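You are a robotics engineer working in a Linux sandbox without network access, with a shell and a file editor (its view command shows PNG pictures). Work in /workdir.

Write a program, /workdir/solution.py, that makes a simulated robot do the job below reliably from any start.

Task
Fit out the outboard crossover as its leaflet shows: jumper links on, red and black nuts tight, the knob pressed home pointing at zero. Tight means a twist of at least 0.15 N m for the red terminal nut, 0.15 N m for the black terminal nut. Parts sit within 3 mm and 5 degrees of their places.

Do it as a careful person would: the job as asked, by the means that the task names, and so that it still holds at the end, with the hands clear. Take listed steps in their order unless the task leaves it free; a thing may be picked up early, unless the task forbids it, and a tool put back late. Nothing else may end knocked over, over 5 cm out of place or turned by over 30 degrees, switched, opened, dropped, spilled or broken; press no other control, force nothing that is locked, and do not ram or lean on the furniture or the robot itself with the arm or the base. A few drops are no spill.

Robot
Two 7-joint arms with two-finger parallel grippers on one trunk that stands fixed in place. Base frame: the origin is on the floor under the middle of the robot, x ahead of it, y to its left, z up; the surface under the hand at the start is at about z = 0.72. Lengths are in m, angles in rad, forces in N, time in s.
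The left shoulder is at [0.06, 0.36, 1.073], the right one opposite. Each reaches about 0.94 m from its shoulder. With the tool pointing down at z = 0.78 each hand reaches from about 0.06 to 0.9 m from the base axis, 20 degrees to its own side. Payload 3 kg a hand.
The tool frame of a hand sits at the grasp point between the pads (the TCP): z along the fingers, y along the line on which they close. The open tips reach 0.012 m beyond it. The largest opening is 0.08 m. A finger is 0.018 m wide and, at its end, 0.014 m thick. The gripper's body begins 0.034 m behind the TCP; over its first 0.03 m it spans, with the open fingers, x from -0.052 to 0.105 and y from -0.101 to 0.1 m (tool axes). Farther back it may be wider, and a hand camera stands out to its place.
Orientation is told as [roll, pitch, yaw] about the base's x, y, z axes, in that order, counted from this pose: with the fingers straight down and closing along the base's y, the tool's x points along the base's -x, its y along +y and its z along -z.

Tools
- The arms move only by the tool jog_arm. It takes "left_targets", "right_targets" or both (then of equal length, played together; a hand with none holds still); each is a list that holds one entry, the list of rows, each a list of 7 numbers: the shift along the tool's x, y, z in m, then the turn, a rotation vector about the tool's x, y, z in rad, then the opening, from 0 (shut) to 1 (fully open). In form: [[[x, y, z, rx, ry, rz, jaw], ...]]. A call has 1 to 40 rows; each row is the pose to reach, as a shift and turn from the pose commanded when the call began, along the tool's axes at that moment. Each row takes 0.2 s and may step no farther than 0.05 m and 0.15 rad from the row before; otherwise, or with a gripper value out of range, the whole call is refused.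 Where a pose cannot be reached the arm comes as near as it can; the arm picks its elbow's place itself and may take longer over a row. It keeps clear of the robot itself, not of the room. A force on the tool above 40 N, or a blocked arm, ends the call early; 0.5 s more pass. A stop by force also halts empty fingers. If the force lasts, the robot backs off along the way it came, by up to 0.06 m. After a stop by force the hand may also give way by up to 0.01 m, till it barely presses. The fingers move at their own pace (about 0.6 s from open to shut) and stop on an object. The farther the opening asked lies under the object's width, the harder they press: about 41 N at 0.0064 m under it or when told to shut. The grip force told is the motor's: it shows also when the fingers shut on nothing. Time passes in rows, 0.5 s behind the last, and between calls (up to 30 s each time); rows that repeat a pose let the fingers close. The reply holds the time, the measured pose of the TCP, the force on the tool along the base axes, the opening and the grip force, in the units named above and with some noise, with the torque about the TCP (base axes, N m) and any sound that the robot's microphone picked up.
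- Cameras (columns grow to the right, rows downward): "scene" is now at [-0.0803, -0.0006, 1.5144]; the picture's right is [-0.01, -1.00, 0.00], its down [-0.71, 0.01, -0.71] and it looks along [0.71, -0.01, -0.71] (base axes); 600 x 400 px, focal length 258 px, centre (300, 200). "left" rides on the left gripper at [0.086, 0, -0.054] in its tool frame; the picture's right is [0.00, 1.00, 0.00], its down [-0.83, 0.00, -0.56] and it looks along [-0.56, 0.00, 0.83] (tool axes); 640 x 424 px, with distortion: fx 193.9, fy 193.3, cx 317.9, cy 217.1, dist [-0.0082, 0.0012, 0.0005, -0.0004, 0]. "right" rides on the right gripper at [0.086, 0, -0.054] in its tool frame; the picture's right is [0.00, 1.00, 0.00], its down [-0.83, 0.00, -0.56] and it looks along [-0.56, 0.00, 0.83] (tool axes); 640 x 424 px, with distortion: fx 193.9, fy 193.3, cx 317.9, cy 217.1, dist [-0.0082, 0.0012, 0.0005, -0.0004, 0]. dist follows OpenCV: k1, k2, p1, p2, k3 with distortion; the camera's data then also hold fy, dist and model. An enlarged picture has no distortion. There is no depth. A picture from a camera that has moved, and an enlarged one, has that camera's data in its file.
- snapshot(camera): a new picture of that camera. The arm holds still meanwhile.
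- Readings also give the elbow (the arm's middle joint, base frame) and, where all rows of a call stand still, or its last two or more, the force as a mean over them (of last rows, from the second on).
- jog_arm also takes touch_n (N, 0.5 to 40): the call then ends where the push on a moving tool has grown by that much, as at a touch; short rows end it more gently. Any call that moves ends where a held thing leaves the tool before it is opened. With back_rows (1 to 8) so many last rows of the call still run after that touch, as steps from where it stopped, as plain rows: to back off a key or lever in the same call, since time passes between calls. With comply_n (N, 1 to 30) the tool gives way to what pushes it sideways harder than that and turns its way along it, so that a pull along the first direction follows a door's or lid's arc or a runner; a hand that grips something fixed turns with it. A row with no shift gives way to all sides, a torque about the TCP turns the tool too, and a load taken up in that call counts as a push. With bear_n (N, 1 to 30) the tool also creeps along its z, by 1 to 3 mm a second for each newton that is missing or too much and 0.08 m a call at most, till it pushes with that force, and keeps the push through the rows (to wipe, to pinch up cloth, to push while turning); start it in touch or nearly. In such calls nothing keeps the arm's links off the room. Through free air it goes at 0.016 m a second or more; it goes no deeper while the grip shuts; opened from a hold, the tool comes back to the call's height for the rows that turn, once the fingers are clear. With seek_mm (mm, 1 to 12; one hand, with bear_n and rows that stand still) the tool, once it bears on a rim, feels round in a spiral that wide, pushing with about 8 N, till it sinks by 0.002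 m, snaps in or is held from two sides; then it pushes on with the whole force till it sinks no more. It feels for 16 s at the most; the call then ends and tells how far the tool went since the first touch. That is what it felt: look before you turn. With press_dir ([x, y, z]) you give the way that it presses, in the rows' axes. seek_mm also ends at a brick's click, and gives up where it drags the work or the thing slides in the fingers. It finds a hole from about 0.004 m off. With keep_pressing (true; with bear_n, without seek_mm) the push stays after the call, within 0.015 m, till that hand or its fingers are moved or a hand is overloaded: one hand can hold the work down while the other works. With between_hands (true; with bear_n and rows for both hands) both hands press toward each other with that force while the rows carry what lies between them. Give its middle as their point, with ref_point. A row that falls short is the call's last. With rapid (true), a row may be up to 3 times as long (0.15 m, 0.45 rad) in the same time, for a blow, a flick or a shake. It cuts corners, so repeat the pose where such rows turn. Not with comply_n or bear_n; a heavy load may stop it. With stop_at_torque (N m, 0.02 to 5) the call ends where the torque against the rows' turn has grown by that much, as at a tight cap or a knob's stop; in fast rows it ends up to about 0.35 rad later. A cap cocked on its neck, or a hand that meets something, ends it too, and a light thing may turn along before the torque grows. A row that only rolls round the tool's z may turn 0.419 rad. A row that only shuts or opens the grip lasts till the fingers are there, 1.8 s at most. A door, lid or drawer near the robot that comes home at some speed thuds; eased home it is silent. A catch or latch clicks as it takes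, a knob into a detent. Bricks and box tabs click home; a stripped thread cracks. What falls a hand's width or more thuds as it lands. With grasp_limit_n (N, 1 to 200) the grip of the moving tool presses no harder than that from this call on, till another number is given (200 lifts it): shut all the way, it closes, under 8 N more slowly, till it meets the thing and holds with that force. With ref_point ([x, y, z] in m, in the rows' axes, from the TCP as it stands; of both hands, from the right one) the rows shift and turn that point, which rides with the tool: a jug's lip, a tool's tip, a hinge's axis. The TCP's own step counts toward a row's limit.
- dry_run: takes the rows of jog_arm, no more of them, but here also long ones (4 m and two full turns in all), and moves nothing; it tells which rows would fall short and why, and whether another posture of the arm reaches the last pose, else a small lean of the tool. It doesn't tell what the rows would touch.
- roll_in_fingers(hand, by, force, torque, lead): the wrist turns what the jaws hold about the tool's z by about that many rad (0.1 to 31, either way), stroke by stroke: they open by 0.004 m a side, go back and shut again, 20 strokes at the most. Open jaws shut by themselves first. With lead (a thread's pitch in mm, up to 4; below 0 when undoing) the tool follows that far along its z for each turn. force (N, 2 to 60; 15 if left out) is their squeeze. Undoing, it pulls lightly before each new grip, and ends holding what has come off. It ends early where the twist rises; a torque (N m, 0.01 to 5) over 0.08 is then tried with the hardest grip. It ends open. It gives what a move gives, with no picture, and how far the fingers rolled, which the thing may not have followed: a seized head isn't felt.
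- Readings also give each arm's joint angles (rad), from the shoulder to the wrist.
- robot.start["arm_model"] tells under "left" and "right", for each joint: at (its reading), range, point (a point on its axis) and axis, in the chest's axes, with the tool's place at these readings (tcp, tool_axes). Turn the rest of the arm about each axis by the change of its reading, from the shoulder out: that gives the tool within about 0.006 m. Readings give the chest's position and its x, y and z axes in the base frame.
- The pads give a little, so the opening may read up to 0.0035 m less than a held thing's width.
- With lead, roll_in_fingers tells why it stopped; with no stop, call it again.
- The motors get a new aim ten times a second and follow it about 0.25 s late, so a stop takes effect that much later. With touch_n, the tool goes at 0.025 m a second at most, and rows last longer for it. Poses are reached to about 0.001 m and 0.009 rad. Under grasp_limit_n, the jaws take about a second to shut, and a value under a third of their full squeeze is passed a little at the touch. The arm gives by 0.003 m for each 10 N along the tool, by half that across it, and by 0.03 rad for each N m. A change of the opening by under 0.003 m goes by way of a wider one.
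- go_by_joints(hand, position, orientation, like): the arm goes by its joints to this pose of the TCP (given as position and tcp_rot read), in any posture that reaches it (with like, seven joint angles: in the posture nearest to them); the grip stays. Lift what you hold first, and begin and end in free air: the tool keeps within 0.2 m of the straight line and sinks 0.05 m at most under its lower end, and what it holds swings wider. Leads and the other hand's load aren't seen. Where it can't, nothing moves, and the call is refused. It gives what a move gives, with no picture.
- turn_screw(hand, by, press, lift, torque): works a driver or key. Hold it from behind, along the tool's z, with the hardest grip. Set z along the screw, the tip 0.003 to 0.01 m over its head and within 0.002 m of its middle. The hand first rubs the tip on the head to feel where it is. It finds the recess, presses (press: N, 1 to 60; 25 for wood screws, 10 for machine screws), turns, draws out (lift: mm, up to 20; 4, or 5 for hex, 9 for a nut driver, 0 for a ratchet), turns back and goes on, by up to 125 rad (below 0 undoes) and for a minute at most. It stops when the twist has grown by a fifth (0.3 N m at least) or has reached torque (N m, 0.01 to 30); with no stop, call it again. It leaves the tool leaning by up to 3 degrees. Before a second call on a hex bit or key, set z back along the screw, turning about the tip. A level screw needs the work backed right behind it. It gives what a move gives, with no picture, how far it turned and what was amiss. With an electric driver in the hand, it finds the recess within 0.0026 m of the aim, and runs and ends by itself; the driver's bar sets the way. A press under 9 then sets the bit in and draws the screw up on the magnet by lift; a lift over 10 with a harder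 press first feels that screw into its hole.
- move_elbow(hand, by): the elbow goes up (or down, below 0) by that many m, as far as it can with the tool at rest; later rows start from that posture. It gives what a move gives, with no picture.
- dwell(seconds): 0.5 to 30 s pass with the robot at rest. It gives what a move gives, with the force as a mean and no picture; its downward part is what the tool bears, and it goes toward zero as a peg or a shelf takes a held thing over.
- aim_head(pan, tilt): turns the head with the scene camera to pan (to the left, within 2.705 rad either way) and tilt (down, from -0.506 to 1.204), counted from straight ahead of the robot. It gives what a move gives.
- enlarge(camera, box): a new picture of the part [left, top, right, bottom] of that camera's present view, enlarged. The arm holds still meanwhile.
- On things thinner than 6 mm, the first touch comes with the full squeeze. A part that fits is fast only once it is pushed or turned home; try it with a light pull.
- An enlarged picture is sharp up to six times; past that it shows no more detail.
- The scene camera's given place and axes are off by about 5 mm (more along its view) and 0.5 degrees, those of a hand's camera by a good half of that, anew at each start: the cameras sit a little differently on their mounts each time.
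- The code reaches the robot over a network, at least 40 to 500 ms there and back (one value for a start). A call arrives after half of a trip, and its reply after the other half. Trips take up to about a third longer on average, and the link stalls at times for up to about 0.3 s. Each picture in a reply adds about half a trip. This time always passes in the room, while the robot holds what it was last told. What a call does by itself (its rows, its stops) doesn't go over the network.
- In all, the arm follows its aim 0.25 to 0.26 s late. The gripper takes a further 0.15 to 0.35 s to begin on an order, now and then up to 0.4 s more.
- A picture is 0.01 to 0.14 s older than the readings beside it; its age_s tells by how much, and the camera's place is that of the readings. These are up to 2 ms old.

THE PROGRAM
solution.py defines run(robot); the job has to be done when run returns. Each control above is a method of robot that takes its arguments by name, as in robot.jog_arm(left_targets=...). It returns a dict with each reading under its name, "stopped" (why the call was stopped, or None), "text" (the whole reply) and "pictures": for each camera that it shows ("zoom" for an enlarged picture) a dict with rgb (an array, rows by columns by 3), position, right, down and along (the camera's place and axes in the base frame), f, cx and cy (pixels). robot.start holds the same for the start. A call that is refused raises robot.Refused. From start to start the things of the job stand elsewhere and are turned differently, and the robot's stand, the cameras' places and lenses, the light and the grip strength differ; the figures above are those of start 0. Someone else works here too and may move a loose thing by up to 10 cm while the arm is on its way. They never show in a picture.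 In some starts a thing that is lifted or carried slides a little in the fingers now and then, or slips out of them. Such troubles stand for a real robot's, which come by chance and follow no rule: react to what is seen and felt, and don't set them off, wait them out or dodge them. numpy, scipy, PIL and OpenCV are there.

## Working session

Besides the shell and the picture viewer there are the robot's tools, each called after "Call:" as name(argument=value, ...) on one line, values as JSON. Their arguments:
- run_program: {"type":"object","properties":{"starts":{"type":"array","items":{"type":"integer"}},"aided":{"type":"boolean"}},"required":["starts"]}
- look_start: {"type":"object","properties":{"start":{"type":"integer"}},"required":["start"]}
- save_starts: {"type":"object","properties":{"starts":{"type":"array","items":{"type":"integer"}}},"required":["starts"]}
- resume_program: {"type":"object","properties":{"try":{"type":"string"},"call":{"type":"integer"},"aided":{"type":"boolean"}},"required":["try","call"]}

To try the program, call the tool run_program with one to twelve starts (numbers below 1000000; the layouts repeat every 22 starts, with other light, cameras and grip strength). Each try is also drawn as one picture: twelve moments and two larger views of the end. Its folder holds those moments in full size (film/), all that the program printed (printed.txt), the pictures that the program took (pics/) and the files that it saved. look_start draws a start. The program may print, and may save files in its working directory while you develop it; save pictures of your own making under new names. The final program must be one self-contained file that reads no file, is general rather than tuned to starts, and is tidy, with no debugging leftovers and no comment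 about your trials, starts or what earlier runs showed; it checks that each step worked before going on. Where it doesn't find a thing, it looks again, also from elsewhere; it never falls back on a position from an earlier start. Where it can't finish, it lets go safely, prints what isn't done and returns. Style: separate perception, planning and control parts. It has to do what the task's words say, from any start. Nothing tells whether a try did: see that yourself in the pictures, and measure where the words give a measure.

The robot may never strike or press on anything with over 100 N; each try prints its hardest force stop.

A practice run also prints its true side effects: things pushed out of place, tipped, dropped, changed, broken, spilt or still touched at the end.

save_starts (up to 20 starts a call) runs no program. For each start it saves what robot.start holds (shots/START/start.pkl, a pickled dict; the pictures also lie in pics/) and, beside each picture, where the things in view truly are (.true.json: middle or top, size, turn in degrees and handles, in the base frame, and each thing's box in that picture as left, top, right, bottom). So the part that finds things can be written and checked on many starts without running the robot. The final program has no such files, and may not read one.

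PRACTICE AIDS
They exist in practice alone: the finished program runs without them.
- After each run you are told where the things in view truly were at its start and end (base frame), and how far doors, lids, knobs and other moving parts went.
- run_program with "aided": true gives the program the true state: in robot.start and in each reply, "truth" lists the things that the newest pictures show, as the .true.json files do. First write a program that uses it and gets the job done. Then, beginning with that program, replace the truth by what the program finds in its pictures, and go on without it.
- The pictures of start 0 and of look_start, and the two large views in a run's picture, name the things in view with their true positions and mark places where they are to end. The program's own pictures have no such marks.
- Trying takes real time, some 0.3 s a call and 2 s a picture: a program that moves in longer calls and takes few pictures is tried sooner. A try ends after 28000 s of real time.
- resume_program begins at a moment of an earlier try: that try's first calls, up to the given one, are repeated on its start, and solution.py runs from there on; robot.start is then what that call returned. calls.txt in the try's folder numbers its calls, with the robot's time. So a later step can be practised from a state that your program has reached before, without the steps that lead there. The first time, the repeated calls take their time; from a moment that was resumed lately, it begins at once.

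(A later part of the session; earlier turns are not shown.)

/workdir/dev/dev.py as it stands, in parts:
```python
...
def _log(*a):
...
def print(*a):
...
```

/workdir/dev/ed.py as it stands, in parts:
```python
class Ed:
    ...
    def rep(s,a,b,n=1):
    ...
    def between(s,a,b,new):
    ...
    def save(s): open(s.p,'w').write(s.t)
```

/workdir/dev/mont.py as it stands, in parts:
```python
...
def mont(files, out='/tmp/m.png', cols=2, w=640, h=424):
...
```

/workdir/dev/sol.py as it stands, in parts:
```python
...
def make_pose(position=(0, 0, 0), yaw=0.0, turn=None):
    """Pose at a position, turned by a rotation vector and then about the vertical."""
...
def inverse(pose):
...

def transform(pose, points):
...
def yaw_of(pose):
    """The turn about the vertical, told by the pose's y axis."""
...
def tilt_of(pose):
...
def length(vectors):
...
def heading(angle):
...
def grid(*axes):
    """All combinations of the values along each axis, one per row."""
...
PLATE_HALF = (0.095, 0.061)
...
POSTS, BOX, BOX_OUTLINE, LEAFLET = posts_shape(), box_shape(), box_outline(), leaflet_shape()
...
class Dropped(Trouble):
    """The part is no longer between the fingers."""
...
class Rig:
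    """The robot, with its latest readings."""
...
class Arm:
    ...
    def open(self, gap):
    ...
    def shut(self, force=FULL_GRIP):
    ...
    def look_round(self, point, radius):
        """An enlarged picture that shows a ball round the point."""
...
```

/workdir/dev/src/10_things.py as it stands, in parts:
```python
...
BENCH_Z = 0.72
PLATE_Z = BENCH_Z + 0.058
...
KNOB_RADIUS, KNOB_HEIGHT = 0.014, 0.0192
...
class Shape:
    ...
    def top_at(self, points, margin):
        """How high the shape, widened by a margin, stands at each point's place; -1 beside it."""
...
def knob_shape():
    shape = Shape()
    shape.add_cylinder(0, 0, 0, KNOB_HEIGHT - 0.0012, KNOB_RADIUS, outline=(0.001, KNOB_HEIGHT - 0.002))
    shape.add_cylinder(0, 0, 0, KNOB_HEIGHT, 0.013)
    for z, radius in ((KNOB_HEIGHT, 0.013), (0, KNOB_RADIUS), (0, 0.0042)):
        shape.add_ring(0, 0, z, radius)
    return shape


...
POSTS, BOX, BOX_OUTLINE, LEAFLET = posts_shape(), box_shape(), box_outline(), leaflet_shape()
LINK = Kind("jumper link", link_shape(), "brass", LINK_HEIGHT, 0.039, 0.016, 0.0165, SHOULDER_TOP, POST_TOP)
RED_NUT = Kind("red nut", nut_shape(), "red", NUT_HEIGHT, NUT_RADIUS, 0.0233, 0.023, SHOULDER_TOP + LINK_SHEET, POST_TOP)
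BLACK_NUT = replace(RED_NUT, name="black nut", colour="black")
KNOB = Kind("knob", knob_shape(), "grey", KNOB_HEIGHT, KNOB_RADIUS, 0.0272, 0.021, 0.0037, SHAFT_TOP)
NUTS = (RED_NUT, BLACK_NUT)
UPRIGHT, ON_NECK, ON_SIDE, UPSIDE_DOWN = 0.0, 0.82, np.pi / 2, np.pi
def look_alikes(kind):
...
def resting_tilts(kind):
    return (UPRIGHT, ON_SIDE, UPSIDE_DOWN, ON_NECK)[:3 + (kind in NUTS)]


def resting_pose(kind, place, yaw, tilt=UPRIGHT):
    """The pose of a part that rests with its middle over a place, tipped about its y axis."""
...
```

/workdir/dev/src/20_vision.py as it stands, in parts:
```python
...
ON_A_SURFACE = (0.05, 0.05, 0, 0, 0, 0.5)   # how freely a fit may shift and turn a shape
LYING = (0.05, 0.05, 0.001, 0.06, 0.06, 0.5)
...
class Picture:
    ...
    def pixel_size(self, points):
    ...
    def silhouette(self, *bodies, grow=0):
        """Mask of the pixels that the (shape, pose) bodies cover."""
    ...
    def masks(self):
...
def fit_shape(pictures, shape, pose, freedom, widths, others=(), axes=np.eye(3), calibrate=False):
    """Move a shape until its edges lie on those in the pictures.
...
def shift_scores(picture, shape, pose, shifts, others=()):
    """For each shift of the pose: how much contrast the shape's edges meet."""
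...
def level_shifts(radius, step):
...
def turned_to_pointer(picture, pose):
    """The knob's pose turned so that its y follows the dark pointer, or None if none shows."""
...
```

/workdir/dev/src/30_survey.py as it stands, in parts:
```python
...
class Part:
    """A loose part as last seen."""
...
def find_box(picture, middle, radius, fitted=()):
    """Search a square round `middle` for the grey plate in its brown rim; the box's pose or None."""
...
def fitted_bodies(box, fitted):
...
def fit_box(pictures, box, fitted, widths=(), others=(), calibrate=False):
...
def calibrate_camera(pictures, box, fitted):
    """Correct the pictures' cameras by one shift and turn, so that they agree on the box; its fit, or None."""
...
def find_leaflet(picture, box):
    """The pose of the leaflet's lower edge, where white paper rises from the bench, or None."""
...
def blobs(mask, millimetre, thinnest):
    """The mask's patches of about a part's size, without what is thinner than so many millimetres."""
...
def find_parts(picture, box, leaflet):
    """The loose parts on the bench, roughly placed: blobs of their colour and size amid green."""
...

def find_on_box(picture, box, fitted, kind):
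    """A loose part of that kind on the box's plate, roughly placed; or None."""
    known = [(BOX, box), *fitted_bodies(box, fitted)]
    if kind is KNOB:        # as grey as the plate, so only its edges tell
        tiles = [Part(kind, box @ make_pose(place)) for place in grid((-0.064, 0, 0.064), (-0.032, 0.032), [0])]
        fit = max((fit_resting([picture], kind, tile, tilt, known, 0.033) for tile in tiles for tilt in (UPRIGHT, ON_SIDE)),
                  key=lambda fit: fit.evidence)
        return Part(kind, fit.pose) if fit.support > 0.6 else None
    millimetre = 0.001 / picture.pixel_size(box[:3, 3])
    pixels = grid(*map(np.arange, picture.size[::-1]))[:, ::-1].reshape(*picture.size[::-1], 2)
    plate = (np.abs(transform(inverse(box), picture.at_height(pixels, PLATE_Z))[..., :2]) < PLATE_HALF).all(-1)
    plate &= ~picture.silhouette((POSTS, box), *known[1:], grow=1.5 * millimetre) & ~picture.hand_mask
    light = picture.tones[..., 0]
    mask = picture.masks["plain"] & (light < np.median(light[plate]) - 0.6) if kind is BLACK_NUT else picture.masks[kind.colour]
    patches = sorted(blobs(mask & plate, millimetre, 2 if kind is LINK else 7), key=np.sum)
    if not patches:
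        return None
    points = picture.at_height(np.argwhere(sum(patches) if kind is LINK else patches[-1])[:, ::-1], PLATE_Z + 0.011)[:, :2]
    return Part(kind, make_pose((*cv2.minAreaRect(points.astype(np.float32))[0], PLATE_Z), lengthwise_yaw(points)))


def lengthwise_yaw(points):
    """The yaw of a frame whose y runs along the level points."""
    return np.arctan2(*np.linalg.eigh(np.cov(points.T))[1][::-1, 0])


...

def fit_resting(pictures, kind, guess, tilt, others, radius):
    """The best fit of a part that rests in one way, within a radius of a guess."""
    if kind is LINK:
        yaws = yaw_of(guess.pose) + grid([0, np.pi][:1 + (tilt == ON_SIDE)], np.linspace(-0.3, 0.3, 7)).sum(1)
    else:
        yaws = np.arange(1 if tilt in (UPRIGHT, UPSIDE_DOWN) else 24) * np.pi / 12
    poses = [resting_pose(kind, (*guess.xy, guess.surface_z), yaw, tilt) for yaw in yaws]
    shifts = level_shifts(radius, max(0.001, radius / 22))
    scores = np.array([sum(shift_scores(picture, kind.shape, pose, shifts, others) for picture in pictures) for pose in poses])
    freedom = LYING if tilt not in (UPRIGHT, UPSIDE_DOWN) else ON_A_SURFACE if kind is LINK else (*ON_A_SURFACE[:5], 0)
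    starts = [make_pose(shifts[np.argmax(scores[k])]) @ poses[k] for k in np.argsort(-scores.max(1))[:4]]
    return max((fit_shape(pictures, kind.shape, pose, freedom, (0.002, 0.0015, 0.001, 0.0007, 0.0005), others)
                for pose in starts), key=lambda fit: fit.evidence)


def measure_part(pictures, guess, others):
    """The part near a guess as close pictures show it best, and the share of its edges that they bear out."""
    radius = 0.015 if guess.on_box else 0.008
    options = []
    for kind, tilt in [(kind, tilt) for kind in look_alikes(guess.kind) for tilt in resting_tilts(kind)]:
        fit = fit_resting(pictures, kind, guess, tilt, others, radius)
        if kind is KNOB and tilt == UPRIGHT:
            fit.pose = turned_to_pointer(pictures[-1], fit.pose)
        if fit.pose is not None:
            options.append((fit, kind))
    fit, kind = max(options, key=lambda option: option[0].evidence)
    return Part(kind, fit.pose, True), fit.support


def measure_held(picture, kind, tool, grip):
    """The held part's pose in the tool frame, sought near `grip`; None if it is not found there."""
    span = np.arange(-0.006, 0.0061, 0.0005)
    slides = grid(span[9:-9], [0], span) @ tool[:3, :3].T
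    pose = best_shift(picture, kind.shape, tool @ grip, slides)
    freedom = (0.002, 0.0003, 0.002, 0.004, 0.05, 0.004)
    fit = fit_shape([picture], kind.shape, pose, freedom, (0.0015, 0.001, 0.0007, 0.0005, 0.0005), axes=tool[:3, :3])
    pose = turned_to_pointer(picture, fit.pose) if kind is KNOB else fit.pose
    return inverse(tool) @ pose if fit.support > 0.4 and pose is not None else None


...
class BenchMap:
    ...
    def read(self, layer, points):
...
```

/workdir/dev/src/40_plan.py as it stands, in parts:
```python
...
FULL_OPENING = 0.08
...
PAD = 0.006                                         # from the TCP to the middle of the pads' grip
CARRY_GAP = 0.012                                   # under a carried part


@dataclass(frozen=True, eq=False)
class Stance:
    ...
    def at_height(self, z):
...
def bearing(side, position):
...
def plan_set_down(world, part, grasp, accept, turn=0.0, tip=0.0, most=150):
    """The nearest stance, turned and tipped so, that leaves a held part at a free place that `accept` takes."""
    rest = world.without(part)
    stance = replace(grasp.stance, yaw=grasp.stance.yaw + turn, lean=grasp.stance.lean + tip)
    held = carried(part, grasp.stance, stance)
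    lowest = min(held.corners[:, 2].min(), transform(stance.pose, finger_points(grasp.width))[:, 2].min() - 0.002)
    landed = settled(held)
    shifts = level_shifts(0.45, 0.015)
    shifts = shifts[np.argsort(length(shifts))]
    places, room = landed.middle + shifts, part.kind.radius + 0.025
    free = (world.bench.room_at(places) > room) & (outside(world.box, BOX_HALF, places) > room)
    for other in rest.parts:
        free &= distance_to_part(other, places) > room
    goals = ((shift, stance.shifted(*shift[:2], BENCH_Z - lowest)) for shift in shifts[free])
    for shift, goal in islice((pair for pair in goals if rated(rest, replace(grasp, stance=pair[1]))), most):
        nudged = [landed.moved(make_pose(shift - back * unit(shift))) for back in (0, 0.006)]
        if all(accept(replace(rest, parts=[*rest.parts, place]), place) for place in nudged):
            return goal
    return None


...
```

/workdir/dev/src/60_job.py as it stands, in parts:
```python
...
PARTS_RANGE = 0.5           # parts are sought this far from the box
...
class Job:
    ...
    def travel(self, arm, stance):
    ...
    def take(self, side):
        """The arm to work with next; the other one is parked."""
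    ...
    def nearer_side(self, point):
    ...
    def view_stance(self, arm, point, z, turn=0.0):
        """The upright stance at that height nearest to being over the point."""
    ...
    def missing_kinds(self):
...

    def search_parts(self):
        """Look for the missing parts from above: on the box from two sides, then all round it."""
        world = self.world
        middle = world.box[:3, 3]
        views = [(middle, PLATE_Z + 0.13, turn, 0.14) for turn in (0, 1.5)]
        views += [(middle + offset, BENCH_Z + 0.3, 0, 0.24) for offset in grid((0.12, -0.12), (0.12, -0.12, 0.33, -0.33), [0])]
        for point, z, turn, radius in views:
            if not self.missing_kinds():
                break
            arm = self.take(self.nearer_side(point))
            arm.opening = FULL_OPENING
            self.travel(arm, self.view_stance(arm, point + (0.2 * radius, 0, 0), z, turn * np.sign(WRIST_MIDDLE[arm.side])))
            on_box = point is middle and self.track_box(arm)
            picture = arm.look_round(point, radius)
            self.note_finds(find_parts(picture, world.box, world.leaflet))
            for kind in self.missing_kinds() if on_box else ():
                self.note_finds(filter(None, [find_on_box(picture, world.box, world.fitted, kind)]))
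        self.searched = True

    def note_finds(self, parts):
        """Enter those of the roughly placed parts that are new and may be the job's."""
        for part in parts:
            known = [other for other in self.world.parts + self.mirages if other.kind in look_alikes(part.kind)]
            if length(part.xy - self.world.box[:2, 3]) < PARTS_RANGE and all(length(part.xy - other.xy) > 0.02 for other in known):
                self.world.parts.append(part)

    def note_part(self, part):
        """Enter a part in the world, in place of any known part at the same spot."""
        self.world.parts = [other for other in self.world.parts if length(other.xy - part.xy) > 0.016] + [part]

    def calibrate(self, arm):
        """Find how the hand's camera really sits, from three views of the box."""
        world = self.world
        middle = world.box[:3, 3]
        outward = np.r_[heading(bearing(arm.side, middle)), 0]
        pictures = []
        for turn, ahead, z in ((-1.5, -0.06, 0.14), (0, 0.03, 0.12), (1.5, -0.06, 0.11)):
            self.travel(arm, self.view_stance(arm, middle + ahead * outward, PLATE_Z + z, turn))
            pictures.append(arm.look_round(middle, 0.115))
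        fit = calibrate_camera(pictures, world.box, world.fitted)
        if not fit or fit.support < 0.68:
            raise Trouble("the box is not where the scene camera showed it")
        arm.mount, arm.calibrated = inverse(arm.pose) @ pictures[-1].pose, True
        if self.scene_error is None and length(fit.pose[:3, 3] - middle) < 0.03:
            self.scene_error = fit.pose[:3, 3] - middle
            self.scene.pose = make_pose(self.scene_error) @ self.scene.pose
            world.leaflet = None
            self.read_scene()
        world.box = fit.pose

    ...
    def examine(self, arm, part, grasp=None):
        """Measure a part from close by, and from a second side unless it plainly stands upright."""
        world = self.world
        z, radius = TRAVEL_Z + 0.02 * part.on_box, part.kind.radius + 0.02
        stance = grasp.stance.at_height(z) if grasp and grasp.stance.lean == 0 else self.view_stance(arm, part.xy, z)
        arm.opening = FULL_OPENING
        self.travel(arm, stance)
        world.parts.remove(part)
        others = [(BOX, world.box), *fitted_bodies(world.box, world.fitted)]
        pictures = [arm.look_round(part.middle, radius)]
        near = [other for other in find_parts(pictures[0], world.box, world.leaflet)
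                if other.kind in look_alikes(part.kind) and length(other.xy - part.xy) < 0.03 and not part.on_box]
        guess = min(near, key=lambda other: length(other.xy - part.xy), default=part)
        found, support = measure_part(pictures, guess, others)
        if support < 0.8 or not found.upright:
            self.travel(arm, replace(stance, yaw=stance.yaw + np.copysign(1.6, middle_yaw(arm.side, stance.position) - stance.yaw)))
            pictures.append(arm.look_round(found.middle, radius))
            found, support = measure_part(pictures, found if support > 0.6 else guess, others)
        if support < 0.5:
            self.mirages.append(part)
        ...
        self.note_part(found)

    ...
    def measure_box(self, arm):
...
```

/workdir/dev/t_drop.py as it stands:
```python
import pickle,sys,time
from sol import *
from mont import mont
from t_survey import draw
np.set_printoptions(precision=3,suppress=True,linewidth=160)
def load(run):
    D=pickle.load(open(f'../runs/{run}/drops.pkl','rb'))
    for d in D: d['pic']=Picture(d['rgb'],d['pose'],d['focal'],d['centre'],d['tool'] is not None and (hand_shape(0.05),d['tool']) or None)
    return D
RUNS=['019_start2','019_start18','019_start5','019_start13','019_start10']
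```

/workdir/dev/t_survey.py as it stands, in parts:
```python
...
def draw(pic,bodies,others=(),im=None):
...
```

```bash
cd /workdir/dev; python3 - <<'E'
from ed import Ed
Ed('10_things.py').rep("""    for z, radius in ((KNOB_HEIGHT, 0.013), (0, KNOB_RADIUS), (0, 0.0042)):
""","""    for z, radius in ((KNOB_HEIGHT, 0.013), (KNOB_HEIGHT - 0.0012, KNOB_RADIUS), (0, KNOB_RADIUS), (0, 0.0042)):
""").rep("""    return (UPRIGHT, ON_SIDE, UPSIDE_DOWN, ON_NECK)[:3 + (kind in NUTS)]
""","""    return (UPRIGHT, UPSIDE_DOWN, ON_SIDE, -ON_SIDE) + (ON_NECK, -ON_NECK) * (kind in NUTS)
""").save()
Ed('30_survey.py').between("def fit_resting(","def measure_held(",'''def occupied(points, bodies, margin):
    """Which points lie in or under the (shape, pose) bodies, each widened by a margin."""
    taken = np.zeros(len(points), bool)
    for shape, pose in bodies:
        local = transform(inverse(pose), points)
        taken |= shape.top_at(local, margin) > local[:, 2]
    return taken


def fit_resting(pictures, kind, guess, tilt, others, radius):
    """The best fit of a part that rests in one way, within a radius of a guess."""
    lying = tilt not in (UPRIGHT, UPSIDE_DOWN)
    yaws = yaw_of(guess.pose) + np.linspace(-0.3, 0.3, 7) if kind is LINK else np.arange(12 if lying else 1) * np.pi / 12
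    place = np.array([*guess.xy, guess.surface_z])
    poses = [resting_pose(kind, place, yaw, tilt) for yaw in yaws]
    shifts = level_shifts(radius, max(0.001, radius / 22))
    scores = np.array([sum(shift_scores(picture, kind.shape, pose, shifts, others) for picture in pictures) for pose in poses])
    scores[:, occupied(place + (0, 0, 0.008) + shifts, others, 0.45 * kind.height)] = -np.inf
    freedom = LYING if lying else ON_A_SURFACE if kind is LINK else (*ON_A_SURFACE[:5], 0)
    starts = [make_pose(shifts[np.argmax(scores[k])]) @ poses[k] for k in np.argsort(-scores.max(1))[:3]]
    return max((fit_shape(pictures, kind.shape, pose, freedom, (0.002, 0.0015, 0.001, 0.0007, 0.0005), others)
                for pose in starts), key=lambda fit: fit.evidence)


def measure_part(pictures, guess, others, expected):
    """The part near a guess as close pictures show it best, and the share of its edges that they bear out.

    If the `expected` part has been laid on its side, a fit that faces the same way is preferred.
    """
    def merit(fit):
        return fit.evidence + 0.1 * fit.shown * (not expected.upright) * (fit.pose[:3, 2] @ expected.pose[:3, 2] > 0.7)

    radius = 0.015 if guess.on_box else 0.008
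    options = []
    for kind, tilt in [(kind, tilt) for kind in look_alikes(guess.kind) for tilt in resting_tilts(kind)]:
        fit = fit_resting(pictures, kind, guess, tilt, others, radius)
        if kind is KNOB and tilt == UPRIGHT:
            fit.pose = turned_to_pointer(pictures[-1], fit.pose)
        if fit.pose is not None:
            options.append((fit, kind))
    fit, kind = max(options, key=lambda option: merit(option[0]))
    return Part(kind, fit.pose, True), fit.support


''').rep("""for tile in tiles for tilt in (UPRIGHT, ON_SIDE)),""","""for tile in tiles for tilt in resting_tilts(kind)),""").save()
Ed('60_job.py').rep("measure_part(pictures, guess, others)","measure_part(pictures, guess, others, part)").rep("found if support > 0.6 else guess, others)","found if support > 0.6 else guess, others, part)").save()
E
./build.sh lib
cat > t_rest.py <<'E'
from t_drop import *
rng=np.random.default_rng(0)
K={'jumper link':LINK,'red terminal nut':RED_NUT,'black terminal nut':BLACK_NUT,'treble knob':KNOB}
n=0; ims=[]
for r in RUNS:
    c=[d for d in load(r) if d['tag']=='close']
    for a,b in zip(c[::2],c[1::2]):
        t=a['truth']; kind=K[t['name']]; z=PLATE_Z if t['centre'][2]>PLATE_Z else BENCH_Z
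        g=Part(kind,make_pose((*(t['centre'][:2]+rng.uniform(-.004,.004,2)),z),np.radians(t['yaw'])+np.pi/2+rng.uniform(-.2,.2)))
        if kind is LINK:
            f=[p for p in find_parts(a['pic'],a['box'],None) if length(p.xy-t['centre'][:2])<0.02]; 
            if f: g=f[0]
        o=f"{n} {kind.colour} t{t.get('tilt',0)} z{t['centre'][2]:.3f}"
        for pics in ([a['pic']],[a['pic'],b['pic']]):
            t0=time.time(); p,s=measure_part(pics,g,[(BOX,a['box'])],g); tl=np.degrees(tilt_of(p.pose))
            o+=f" | {p.kind.colour} s{s:.2f} t{tl:.0f} e{length(p.xy-t['centre'][:2])*1000:.1f} "+('BAD ' if abs(tl-t.get('tilt',0))>15 or p.kind is not kind else '')
        print(o,f"{time.time()-t0:.1f}s"); n+=1
E
python3 t_rest.py; python3 - <<'E'
from t_drop import *
for r in RUNS: print(r,[d['tag'][0] for d in load(r)], {k for d in load(r) if d['tag']!='close' for k in d})
E
```

```text
0 black t0 z0.730 | black s0.86 t0 e0.5  | black s0.89 t0 e0.6  2.7s
1 black t0 z0.730 | black s0.92 t0 e0.4  | black s0.87 t0 e0.4  2.4s
2 red t0 z0.730 | red s0.91 t0 e0.5  | red s0.88 t0 e0.4  1.5s
3 grey t0 z0.787 | grey s0.86 t0 e0.3  | grey s0.78 t0 e0.2  5.7s
4 red t90 z0.790 | red s0.75 t90 e4.2  | red s0.78 t86 e0.7  4.3s
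5 brass t90 z0.728 | brass s0.81 t90 e0.4  | brass s0.76 t91 e0.4  2.2s
6 brass t0 z0.728 | brass s0.98 t0 e0.2  | brass s0.93 t0 e0.2  2.3s
7 black t0 z0.788 | black s0.71 t0 e0.7  | black s0.59 t0 e0.3  6.7s
8 grey t0 z0.787 | grey s0.78 t0 e0.2  | grey s0.82 t0 e0.1  6.6s
9 red t90 z0.790 | red s0.79 t91 e0.4  | red s0.79 t91 e0.7  3.8s
10 black t90 z0.790 | black s0.79 t90 e1.1  | black s0.72 t90 e0.3  6.3s
11 brass t0 z0.728 | brass s0.90 t0 e0.4  | brass s0.85 t0 e0.2  2.1s
12 brass t90 z0.728 | brass s0.70 t92 e0.4  | brass s0.67 t91 e0.3  2.0s
13 red t90 z0.732 | red s0.88 t91 e0.4  | red s0.80 t88 e0.4  1.6s
14 red t0 z0.730 | red s0.93 t0 e0.5  | red s0.89 t0 e0.4  1.7s
15 black t0 z0.730 | black s0.84 t0 e0.6  | black s0.86 t0 e0.6  2.8s
16 red t90 z0.732 | red s0.72 t88 e0.6  | red s0.74 t90 e0.5  1.8s
17 black t0 z0.730 | black s0.93 t0 e0.2  | black s0.86 t0 e0.3  2.9s
18 brass t90 z0.728 | brass s0.79 t90 e0.7  | brass s0.75 t91 e0.6  2.3s
19 brass t0 z0.728 | brass s0.77 t0 e0.2  | brass s0.82 t0 e0.5  3.5s
20 grey t180 z0.729 | grey s0.78 t180 e0.3  | grey s0.77 t180 e0.4  3.2s
21 brass t0 z0.728 | brass s0.82 t0 e0.4  | brass s0.80 t0 e0.5  2.2s
22 black t0 z0.730 | black s0.82 t0 e1.0  | black s0.72 t0 e0.7  3.1s
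23 grey t0 z0.787 | grey s0.63 t0 e0.2  | grey s0.67 t0 e0.3  8.4s
24 red t0 z0.730 | red s0.94 t0 e0.1  | red s0.89 t0 e0.2  1.9s
25 black t90 z0.732 | black s0.86 t90 e0.2  | black s0.90 t90 e0.6  2.9s
26 brass t0 z0.728 | brass s0.89 t0 e0.6  | brass s0.88 t0 e0.3  2.5s
27 black t180 z0.730 | black s0.73 t180 e0.4  | black s0.73 t180 e0.3  2.6s
28 red t47 z0.790 | red s0.96 t47 e1.0  | red s0.91 t47 e0.8  4.6s
29 black t0 z0.788 | black s0.79 t0 e0.4  | black s0.72 t0 e0.5  7.4s
30 red t180 z0.730 | red s0.73 t180 e0.1  | red s0.74 t180 e0.1  1.7s
31 grey t86 z0.734 | grey s0.91 t86 e0.3  | grey s0.85 t86 e0.1  2.9s
32 brass t0 z0.728 | brass s0.95 t0 e0.1  | brass s0.83 t0 e0.2  2.8s
33 brass t0 z0.728 | brass s0.80 t0 e0.4  | brass s0.82 t0 e0.5  2.4s
019_start2 ['s', 'b', 'c', 'c', 'c', 'c', 'c', 'c', 'c', 'c', 'c', 'c', 'c', 'c', 'c', 'c'] {'tool', 'tag', 'centre', 'focal', 'rgb', 'pic', 'box', 'gap', 'pose'}
019_start18 ['s', 'b', 'c', 'c', 'c', 'c', 'c', 'c', 'c', 'c', 'c', 'c', 'c', 'c', 'c', 'c'] {'tool', 'tag', 'centre', 'focal', 'rgb', 'pic', 'box', 'gap', 'pose'}
019_start5 ['s', 'b', 'c', 'c', 'c', 'c', 'c', 'c', 'c', 'c', 'c', 'c', 'c', 'c', 'c', 'c'] {'tool', 'tag', 'centre', 'focal', 'rgb', 'pic', 'box', 'gap', 'pose'}
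019_start13 ['s', 'b', 'c', 'c', 'c', 'c', 'c', 'c', 'c', 'c', 'c', 'c', 'c', 'c'] {'tool', 'tag', 'centre', 'focal', 'rgb', 'pic', 'box', 'gap', 'pose'}
019_start10 ['s', 'b', 'c', 'c', 'c', 'c', 'c', 'c', 'c', 'c', 'c', 'c', 'c', 'c', 'c', 'c'] {'tool', 'tag', 'centre', 'focal', 'rgb', 'pic', 'box', 'gap', 'pose'}
```

```bash
cd /workdir/dev; cat > t_find.py <<'E'
from t_drop import *
K={'jumper link':LINK,'red terminal nut':RED_NUT,'black terminal nut':BLACK_NUT,'treble knob':KNOB}
ims=[]
for r in RUNS:
    D=load(r); T=[d['truth'] for d in D if d['tag']=='close'][::2]
    def name(p):
        c=[(length(p.xy-t['centre'][:2]),t) for t in T if K[t['name']] in look_alikes(p.kind)]
        d,t=min(c,key=lambda a:a[0]) if c else (1,None)
        return f"{p.kind.colour}:"+(f"{d*1000:.0f}"+('' if K[t['name']] is p.kind else 'KIND') if d<0.025 else f"FALSE{p.xy}")
    print(r,' '.join(f"{K[t['name']].colour}{'@box' if t['centre'][2]>PLATE_Z else ''}" for t in T))
    s,b=D[0],D[1]
    box=find_box(s['pic'],(0.65,0),0.4); lf=find_leaflet(s['pic'],box)
    print('  scene',' '.join(name(p) for p in find_parts(s['pic'],box,lf) if length(p.xy-box[:2,3])<0.5))
    print('  box  ',' '.join(name(p) for p in find_parts(b['pic'],b['box'],lf)))
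    o='  onbox '
    for k in (LINK,RED_NUT,BLACK_NUT,KNOB):
        t0=time.time(); p=find_on_box(b['pic'],b['box'],[],k); o+=f" {k.colour}->{p and name(p)} ({time.time()-t0:.0f}s)"
    print(o); ims.append(b['rgb'])
mont(ims,cols=2,w=640,h=424)
E
python3 t_find.py; cat mont.py
```

```text
019_start2 black black red grey@box red@box brass brass
  scene brass:2 brass:3 red:4 black:9 black:9
  box   black:7
  onbox  brass->None (0s) red->red:2 (0s) black->None (0s) grey->grey:0 (19s)
019_start18 black@box grey@box red@box black@box brass brass red
  scene brass:7 brass:6 red:2
  box   brass:5 brass:5
  onbox  brass->None (0s) red->red:3 (0s) black->black:1 (0s) grey->grey:FALSE[ 0.718 -0.01 ] (19s)
019_start5 red black red black brass brass grey
  scene brass:5 brass:5 red:5 red:6 black:7 grey:4 black:6
  box   brass:8 brass:4 red:1 black:4
  onbox  brass->None (0s) red->None (0s) black->None (0s) grey->None (17s)
019_start13 brass black grey@box red black brass
  scene brass:2 brass:7 red:4 black:4 black:4
  box   brass:2 black:2 black:6
  onbox  brass->None (0s) red->None (0s) black->black:17KIND (0s) grey->grey:FALSE[0.529 0.036] (17s)
019_start10 black red@box black@box red grey brass brass
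  scene brass:3 brass:3 red:2 black:2 grey:7
  box   brass:12 brass:4 red:1 grey:5
  onbox  brass->None (0s) red->red:1 (0s) black->black:1 (0s) grey->None (18s)
import sys, numpy as np
from PIL import Image, ImageDraw
def mont(files, out='/tmp/m.png', cols=2, w=640, h=424):
    ims=[]
    for f in files:
        im=Image.open(f).convert('RGB') if isinstance(f,str) else Image.fromarray(f)
        sc=min(w/im.width,h/im.height); im=im.resize((int(im.width*sc),int(im.height*sc)),Image.LANCZOS)
        c=Image.new('RGB',(w,h)); c.paste(im,(0,0))
        if isinstance(f,str): ImageDraw.Draw(c).text((3,3),'/'.join(f.split('/')[-3::2]),fill=(255,255,0))
        ims.append(np.array(c))
    while len(ims)%cols: ims.append(np.zeros_like(ims[0]))
    Image.fromarray(np.vstack([np.hstack(ims[i:i+cols]) for i in range(0,len(ims),cols)])).save(out)
if __name__=='__main__':
    cols=int(sys.argv[1]); w=int(sys.argv[2])
    mont(sys.argv[3:],cols=cols,w=w,h=int(w*424/640))
```

View /tmp/m.png

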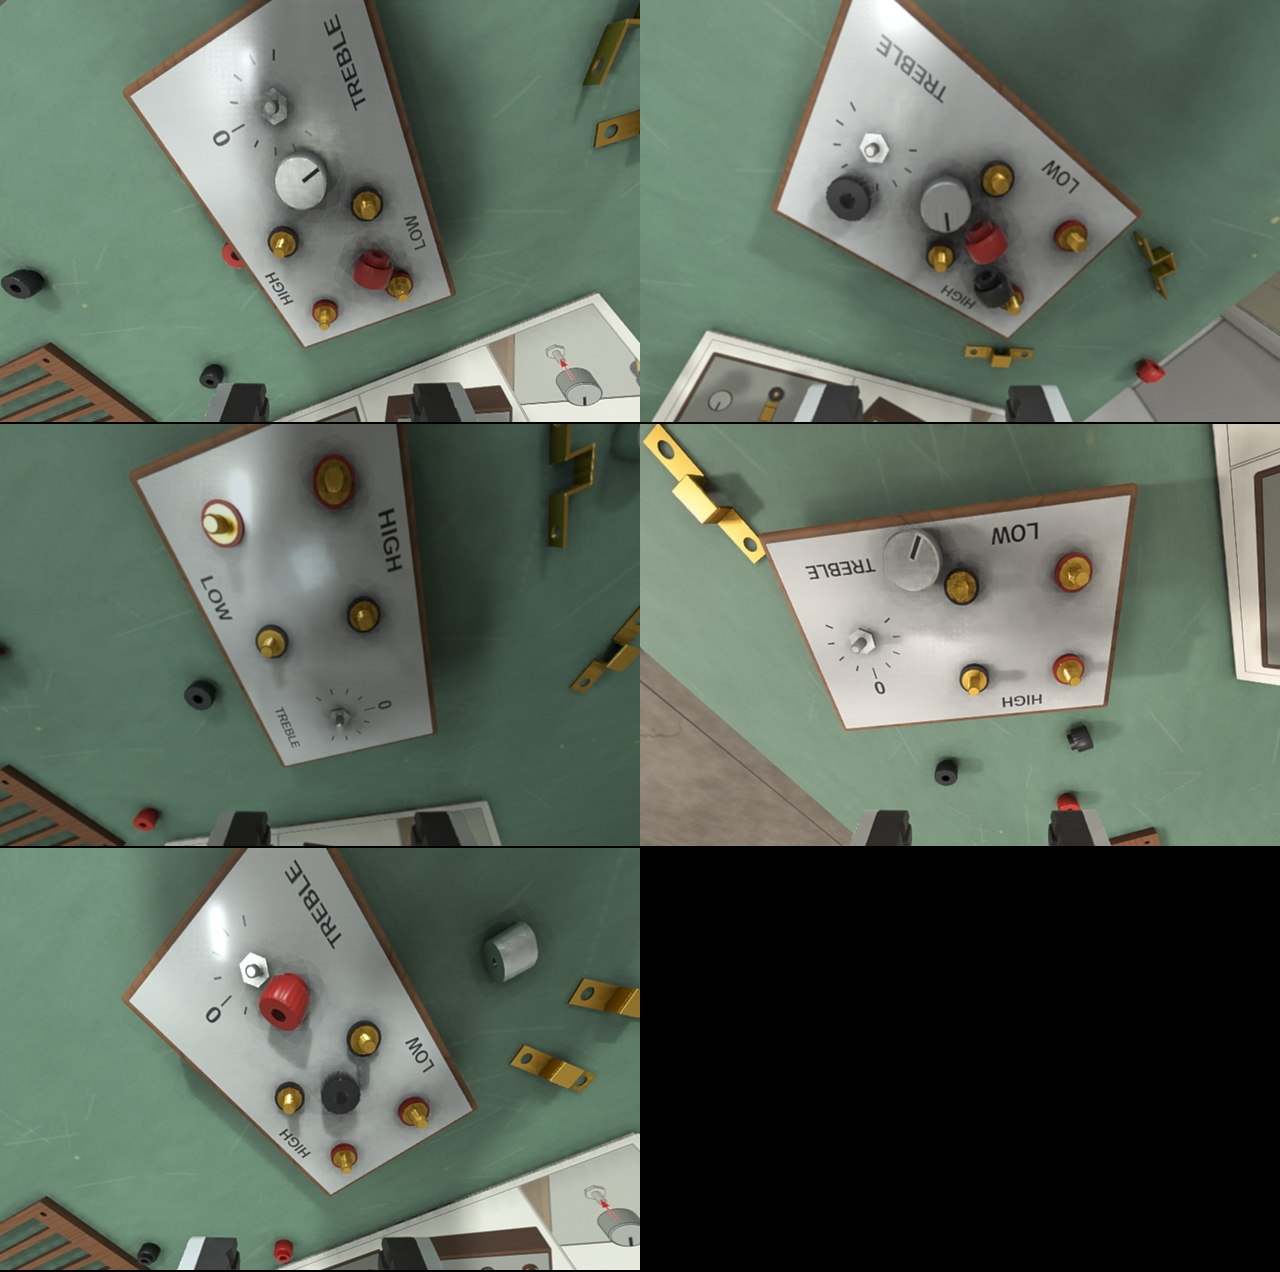

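```bash
cd /workdir/dev; cat > /tmp/f.py <<'E'
import sys; sys.path.insert(0,'/workdir/dev')
from t_drop import *
ims=[]
for r in ('019_start2','019_start18','019_start13','019_start5'):
    D=load(r); b=D[1]; box=b['box']; pic=b['pic']; known=[(BOX,box)]
    t=[d['truth'] for d in D if d['tag']=='close' and 'knob' in d['truth']['name']][0]
    f=fit_resting([pic],KNOB,Part(KNOB,make_pose((*t['centre'][:2],PLATE_Z))),UPRIGHT,known,0.004)
    print(r,'true',f"{f.support:.2f}/{f.evidence:.0f}",f.pose[:2,3], 'box s',fit_box([pic],box,[]).support)
    tiles=[Part(KNOB, box @ make_pose(place)) for place in grid((-0.064, 0, 0.064), (-0.032, 0.032), [0])]
    fs=sorted([(fit_resting([pic],KNOB,tile,tilt,known,0.033),tilt) for tile in tiles for tilt in resting_tilts(KNOB)],key=lambda a:-a[0].evidence)
    for g,tilt in fs[:4]: print('   ',f"{g.support:.2f}/{g.evidence:.0f} tilt {tilt:.1f}",Part(KNOB,g.pose).xy)
    ims.append(draw(pic,[(KNOB.shape,fs[0][0].pose)],known))
mont(ims)
E
python3 /tmp/f.py
```

```text
019_start2 true 0.68/14 [0.683 0.043] box s 0.8384353741496599
    0.70/17 tilt 0.0 [0.683 0.043]
    0.69/17 tilt 0.0 [0.683 0.043]
    0.64/6 tilt 3.1 [0.684 0.042]
    0.62/3 tilt -1.6 [0.649 0.092]
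019_start18 true 0.73/23 [ 0.711 -0.039] box s 0.7759197324414716
    0.61/1 tilt 1.6 [ 0.718 -0.01 ]
    0.59/-3 tilt 1.6 [ 0.727 -0.001]
    0.58/-4 tilt -1.6 [0.744 0.012]
    0.55/-8 tilt -1.6 [ 0.718 -0.01 ]
019_start13 true 0.49/-19 [0.557 0.088] box s 0.8839869281045751
    0.68/14 tilt -1.6 [0.529 0.036]
    0.64/8 tilt 0.0 [0.558 0.086]
    0.61/2 tilt -1.6 [0.582 0.174]
    0.56/-6 tilt -1.6 [0.561 0.114]
019_start5 true 0.00/0 [0.706 0.245] box s 0.8993288590604027
    0.45/-23 tilt -1.6 [0.67  0.088]
    0.43/-26 tilt -1.6 [0.719 0.079]
    0.41/-29 tilt 1.6 [0.642 0.007]
    0.40/-30 tilt 1.6 [ 0.712 -0.005]
```

View /tmp/m.png

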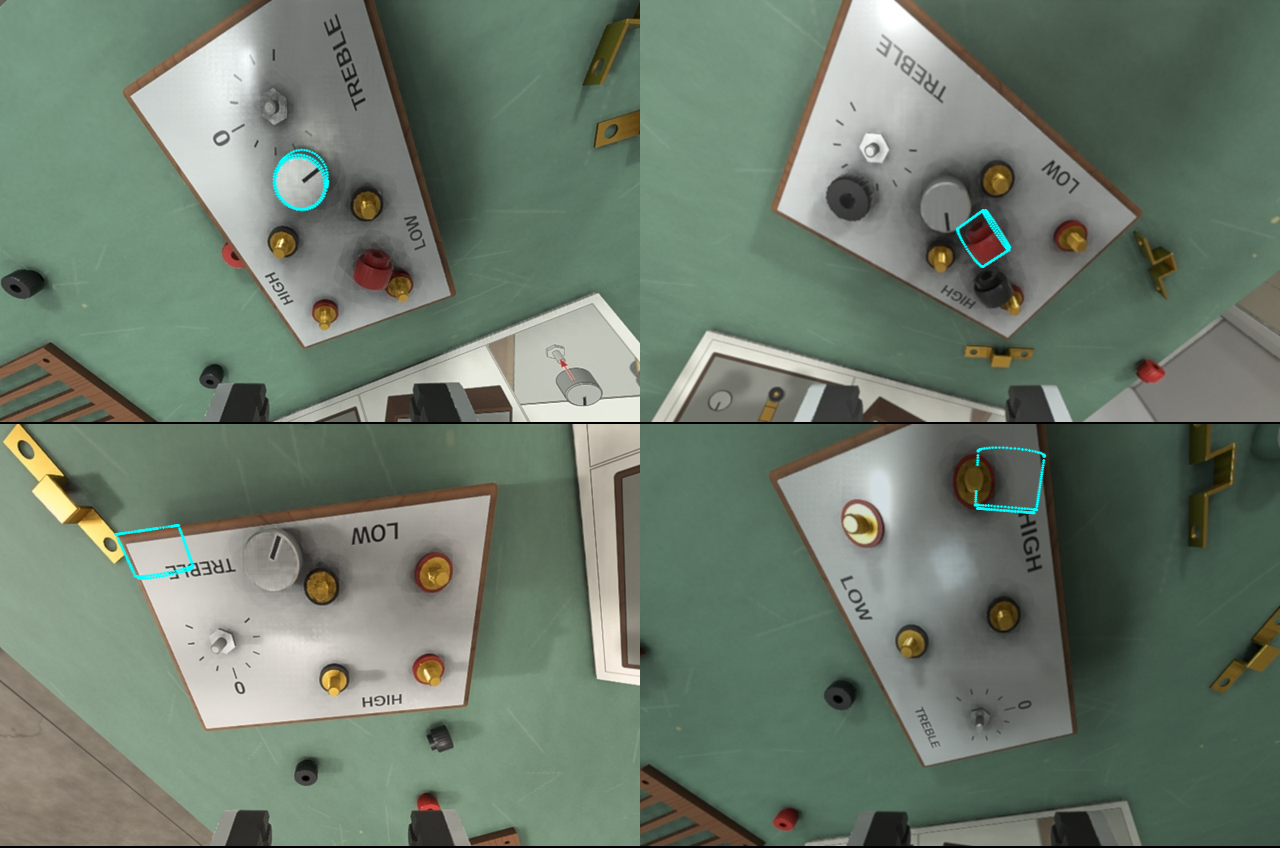

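```bash
cd /workdir/dev; python3 - <<'E'
from ed import Ed
Ed('30_survey.py').between("def find_on_box(","def lengthwise_yaw(",'''def find_on_box(pictures, box, fitted, kind):
    """The places on the box's plate at which a loose part of that kind seems to lie, the likeliest first."""
    known = [(BOX, box), *fitted_bodies(box, fitted)]
    if kind is KNOB:        # as grey as the plate, so only its edges tell
        tiles = [Part(kind, box @ make_pose(place)) for place in grid((-0.064, 0, 0.064), (-0.032, 0.032), [0])]
        fits = [fit_resting(pictures, kind, tile, tilt, known, 0.033) for tile in tiles for tilt in resting_tilts(kind)]
        return [Part(kind, fit.pose) for fit in sorted(fits, key=lambda fit: -fit.evidence) if fit.support > 0.5]
    patches = sorted((patch for picture in pictures for patch in patches_on_box(picture, box, fitted, kind)), key=len)
    return [Part(kind, make_pose((*cv2.minAreaRect(points)[0], PLATE_Z), lengthwise_yaw(points))) for points in patches[::-1]]


def patches_on_box(picture, box, fitted, kind):
    """The level points of each patch on the plate that has the kind's colour and belongs to nothing fixed."""
    millimetre = 0.001 / picture.pixel_size(box[:3, 3])
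    pixels = grid(*map(np.arange, picture.size[::-1]))[:, ::-1].reshape(*picture.size[::-1], 2)
    places = picture.at_height(pixels, PLATE_Z + 0.011)
    plate = (np.abs(transform(inverse(box), picture.at_height(pixels, PLATE_Z))[..., :2]) < PLATE_HALF).all(-1)
    plate &= ~picture.silhouette((POSTS, box), *fitted_bodies(box, fitted), grow=1.5 * millimetre) & ~picture.hand_mask
    light = picture.tones[..., 0]
    mask = picture.masks["plain"] & (light < np.median(light[plate]) - 0.6) if kind is BLACK_NUT else picture.masks[kind.colour]
    patches = blobs(mask & plate, millimetre, 2 if kind is LINK else 7)
    if kind is LINK and patches:    # the posts cut it into pieces
        patches = [sum(patches)]
    return [places[patch > 0][:, :2].astype(np.float32) for patch in patches]


''').between("    scores = np.array([sum(shift_scores","def measure_part(",'''    blockers = () if guess.on_box else others
    scores = np.array([sum(shift_scores(picture, kind.shape, pose, shifts, blockers) for picture in pictures) for pose in poses])
    scores[:, occupied(place + (0, 0, 0.008) + shifts, others, 0.45 * kind.height)] = -np.inf
    freedom = LYING if lying else ON_A_SURFACE if kind is LINK else (*ON_A_SURFACE[:5], 0)
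    fits = []
    for _ in range(3):
        turn, shift = np.unravel_index(np.argmax(scores), scores.shape)
        scores[turn, length(shifts - shifts[shift]) < 0.004] = -np.inf
        fits.append(fit_shape(pictures, kind.shape, make_pose(shifts[shift]) @ poses[turn], freedom,
                              (0.002, 0.0015, 0.001, 0.0007, 0.0005), others))
    return max(fits, key=lambda fit: fit.evidence)


''').save()

Ed('60_job.py').between("    def search_parts(self):","    def note_part(self",'''    def search_parts(self):
        """Look for the missing parts from above: on the box from three sides, then all round it."""
        world = self.world
        arm = self.take(self.nearer_side(world.box[:3, 3]))
        self.measure_box(arm)
        pictures = self.view_box(arm)
        for picture in pictures:
            self.note_finds(find_parts(picture, world.box, world.leaflet))
        for kind in self.missing_kinds():
            self.note_finds(find_on_box(pictures, world.box, world.fitted, kind), most=1)
        for point in world.box[:3, 3] + grid((0.12, -0.12), (0.12, -0.12, 0.33, -0.33), [0]):
            if self.missing_kinds():
                arm = self.take(self.nearer_side(point))
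                arm.opening = FULL_OPENING
                self.travel(arm, self.view_stance(arm, point + (0.05, 0, 0), BENCH_Z + 0.3))
                self.note_finds(find_parts(arm.look_round(point, 0.24), world.box, world.leaflet))
        self.searched = True

    def note_finds(self, parts, most=None):
        """Enter those of the roughly placed parts that are new and may be the job's."""
        def new(part):
            known = [other for other in self.world.parts + self.mirages if other.kind in look_alikes(part.kind)]
            return (length(part.xy - self.world.box[:2, 3]) < PARTS_RANGE
                    and all(length(part.xy - other.xy) > 0.02 for other in known))

        for part in islice(filter(new, parts), most):
            self.world.parts.append(part)

''').between("    def calibrate(self, arm):","        fit = calibrate_camera(",'''    def view_box(self, arm):
        """Pictures of the whole box from three sides."""
        middle = self.world.box[:3, 3]
        outward = np.r_[heading(bearing(arm.side, middle)), 0]
        arm.opening = FULL_OPENING
        pictures = []
        for turn, ahead, z in ((-1.5, -0.06, 0.14), (0, 0.03, 0.12), (1.5, -0.06, 0.11)):
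            self.travel(arm, self.view_stance(arm, middle + ahead * outward, PLATE_Z + z, turn))
            pictures.append(arm.look_round(middle, 0.115))
        return pictures

    def calibrate(self, arm):
        """Find how the hand's camera really sits, from three views of the box."""
        world, middle = self.world, self.world.box[:3, 3]
        pictures = self.view_box(arm)
''').save()

Ed('40_plan.py').rep("""    shifts = shifts[np.argsort(length(shifts))]
    places, room""","""    to_edge = world.bench.read(world.bench.to_edge, landed.middle + shifts)
    shifts = shifts[np.argsort(length(shifts) + 3 * np.maximum(SAFE_FROM_EDGE - to_edge, 0))]
    places, room""").rep("""CARRY_GAP = 0.012                                   # under a carried part
""","""CARRY_GAP = 0.012                                   # under a carried part
SAFE_FROM_EDGE = 0.09                               # of the bench, for a part that may roll
""").save()
E
sed -i "s/_trace(None, 'find_on_box'.*/_trace(None, 'find_on_box', lambda r, a: f'{a[3].name} ' + ' '.join(f'{p.middle.round(3)}' for p in r[:4]))/" dev.py
cat > drop.py <<'E'
# ---- development hook: lets go of carried parts, to exercise the recovery
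_DROP = dict(rng=None, left={LINK: 2, RED_NUT: 1, BLACK_NUT: 1, KNOB: 2}, on=False, pending=None)
_follow = Arm.follow
def _dropping_follow(self, stances, step, *a, **k):
    if _DROP['rng'] is None: _DROP['rng'] = np.random.default_rng(int(abs(self.rig.robot.start['left_position'][0]) * 1e6) + DROP_SEED)
    rng = _DROP['rng']
    if self.held and _DROP['on'] and len(stances) > 4 and _DROP['left'][self.held.kind] > 0 and rng.random() < 0.75:
        _DROP['left'][self.held.kind] -= 1
        n = max(2, int(len(stances) * rng.uniform(0.55, 0.97)))
        _follow(self, stances[:n], step, *a, **k)
        name = self.held.kind.name; self.open(self.gap + 0.008); self.shut()
        _DROP['pending'] = name
        raise Dropped(f'DEV let go of the {name}')
    return _follow(self, stances, step, *a, **k)
Arm.follow = _dropping_follow
_line_up = Job.line_up
def _flagged(self, arm, site):
    _DROP['on'] = True
    try: return _line_up(self, arm, site)
    finally: _DROP['on'] = False
Job.line_up = _flagged
_call2 = Rig.call
def _truth_call(self, control, **k):
    r = _call2(self, control, **k)
    for t in r.get('truth') or []:
        if any(w in t['name'] for w in ('link', 'nut', 'knob')):
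            _META.append(dict(truth=t, at=_STATE['calls']))
    if control == 'snapshot' and r.get('truth'):
        _log('    TRUTH ' + '; '.join(f"{t['name'].split()[0]} {np.round(t['centre'], 3)} t{t.get('tilt', 0)}" for t in r['truth'] if any(w in t['name'] for w in ('link', 'nut', 'knob'))))
    return r
Rig.call = _truth_call
DROP_SEED = 0
E
./build.sh dev drop; python3 t_rest.py | awk '{print}' | grep -c BAD; python3 -c "import sys; sys.path.insert(0,'/workdir'); import solution"
```

```text
0
```

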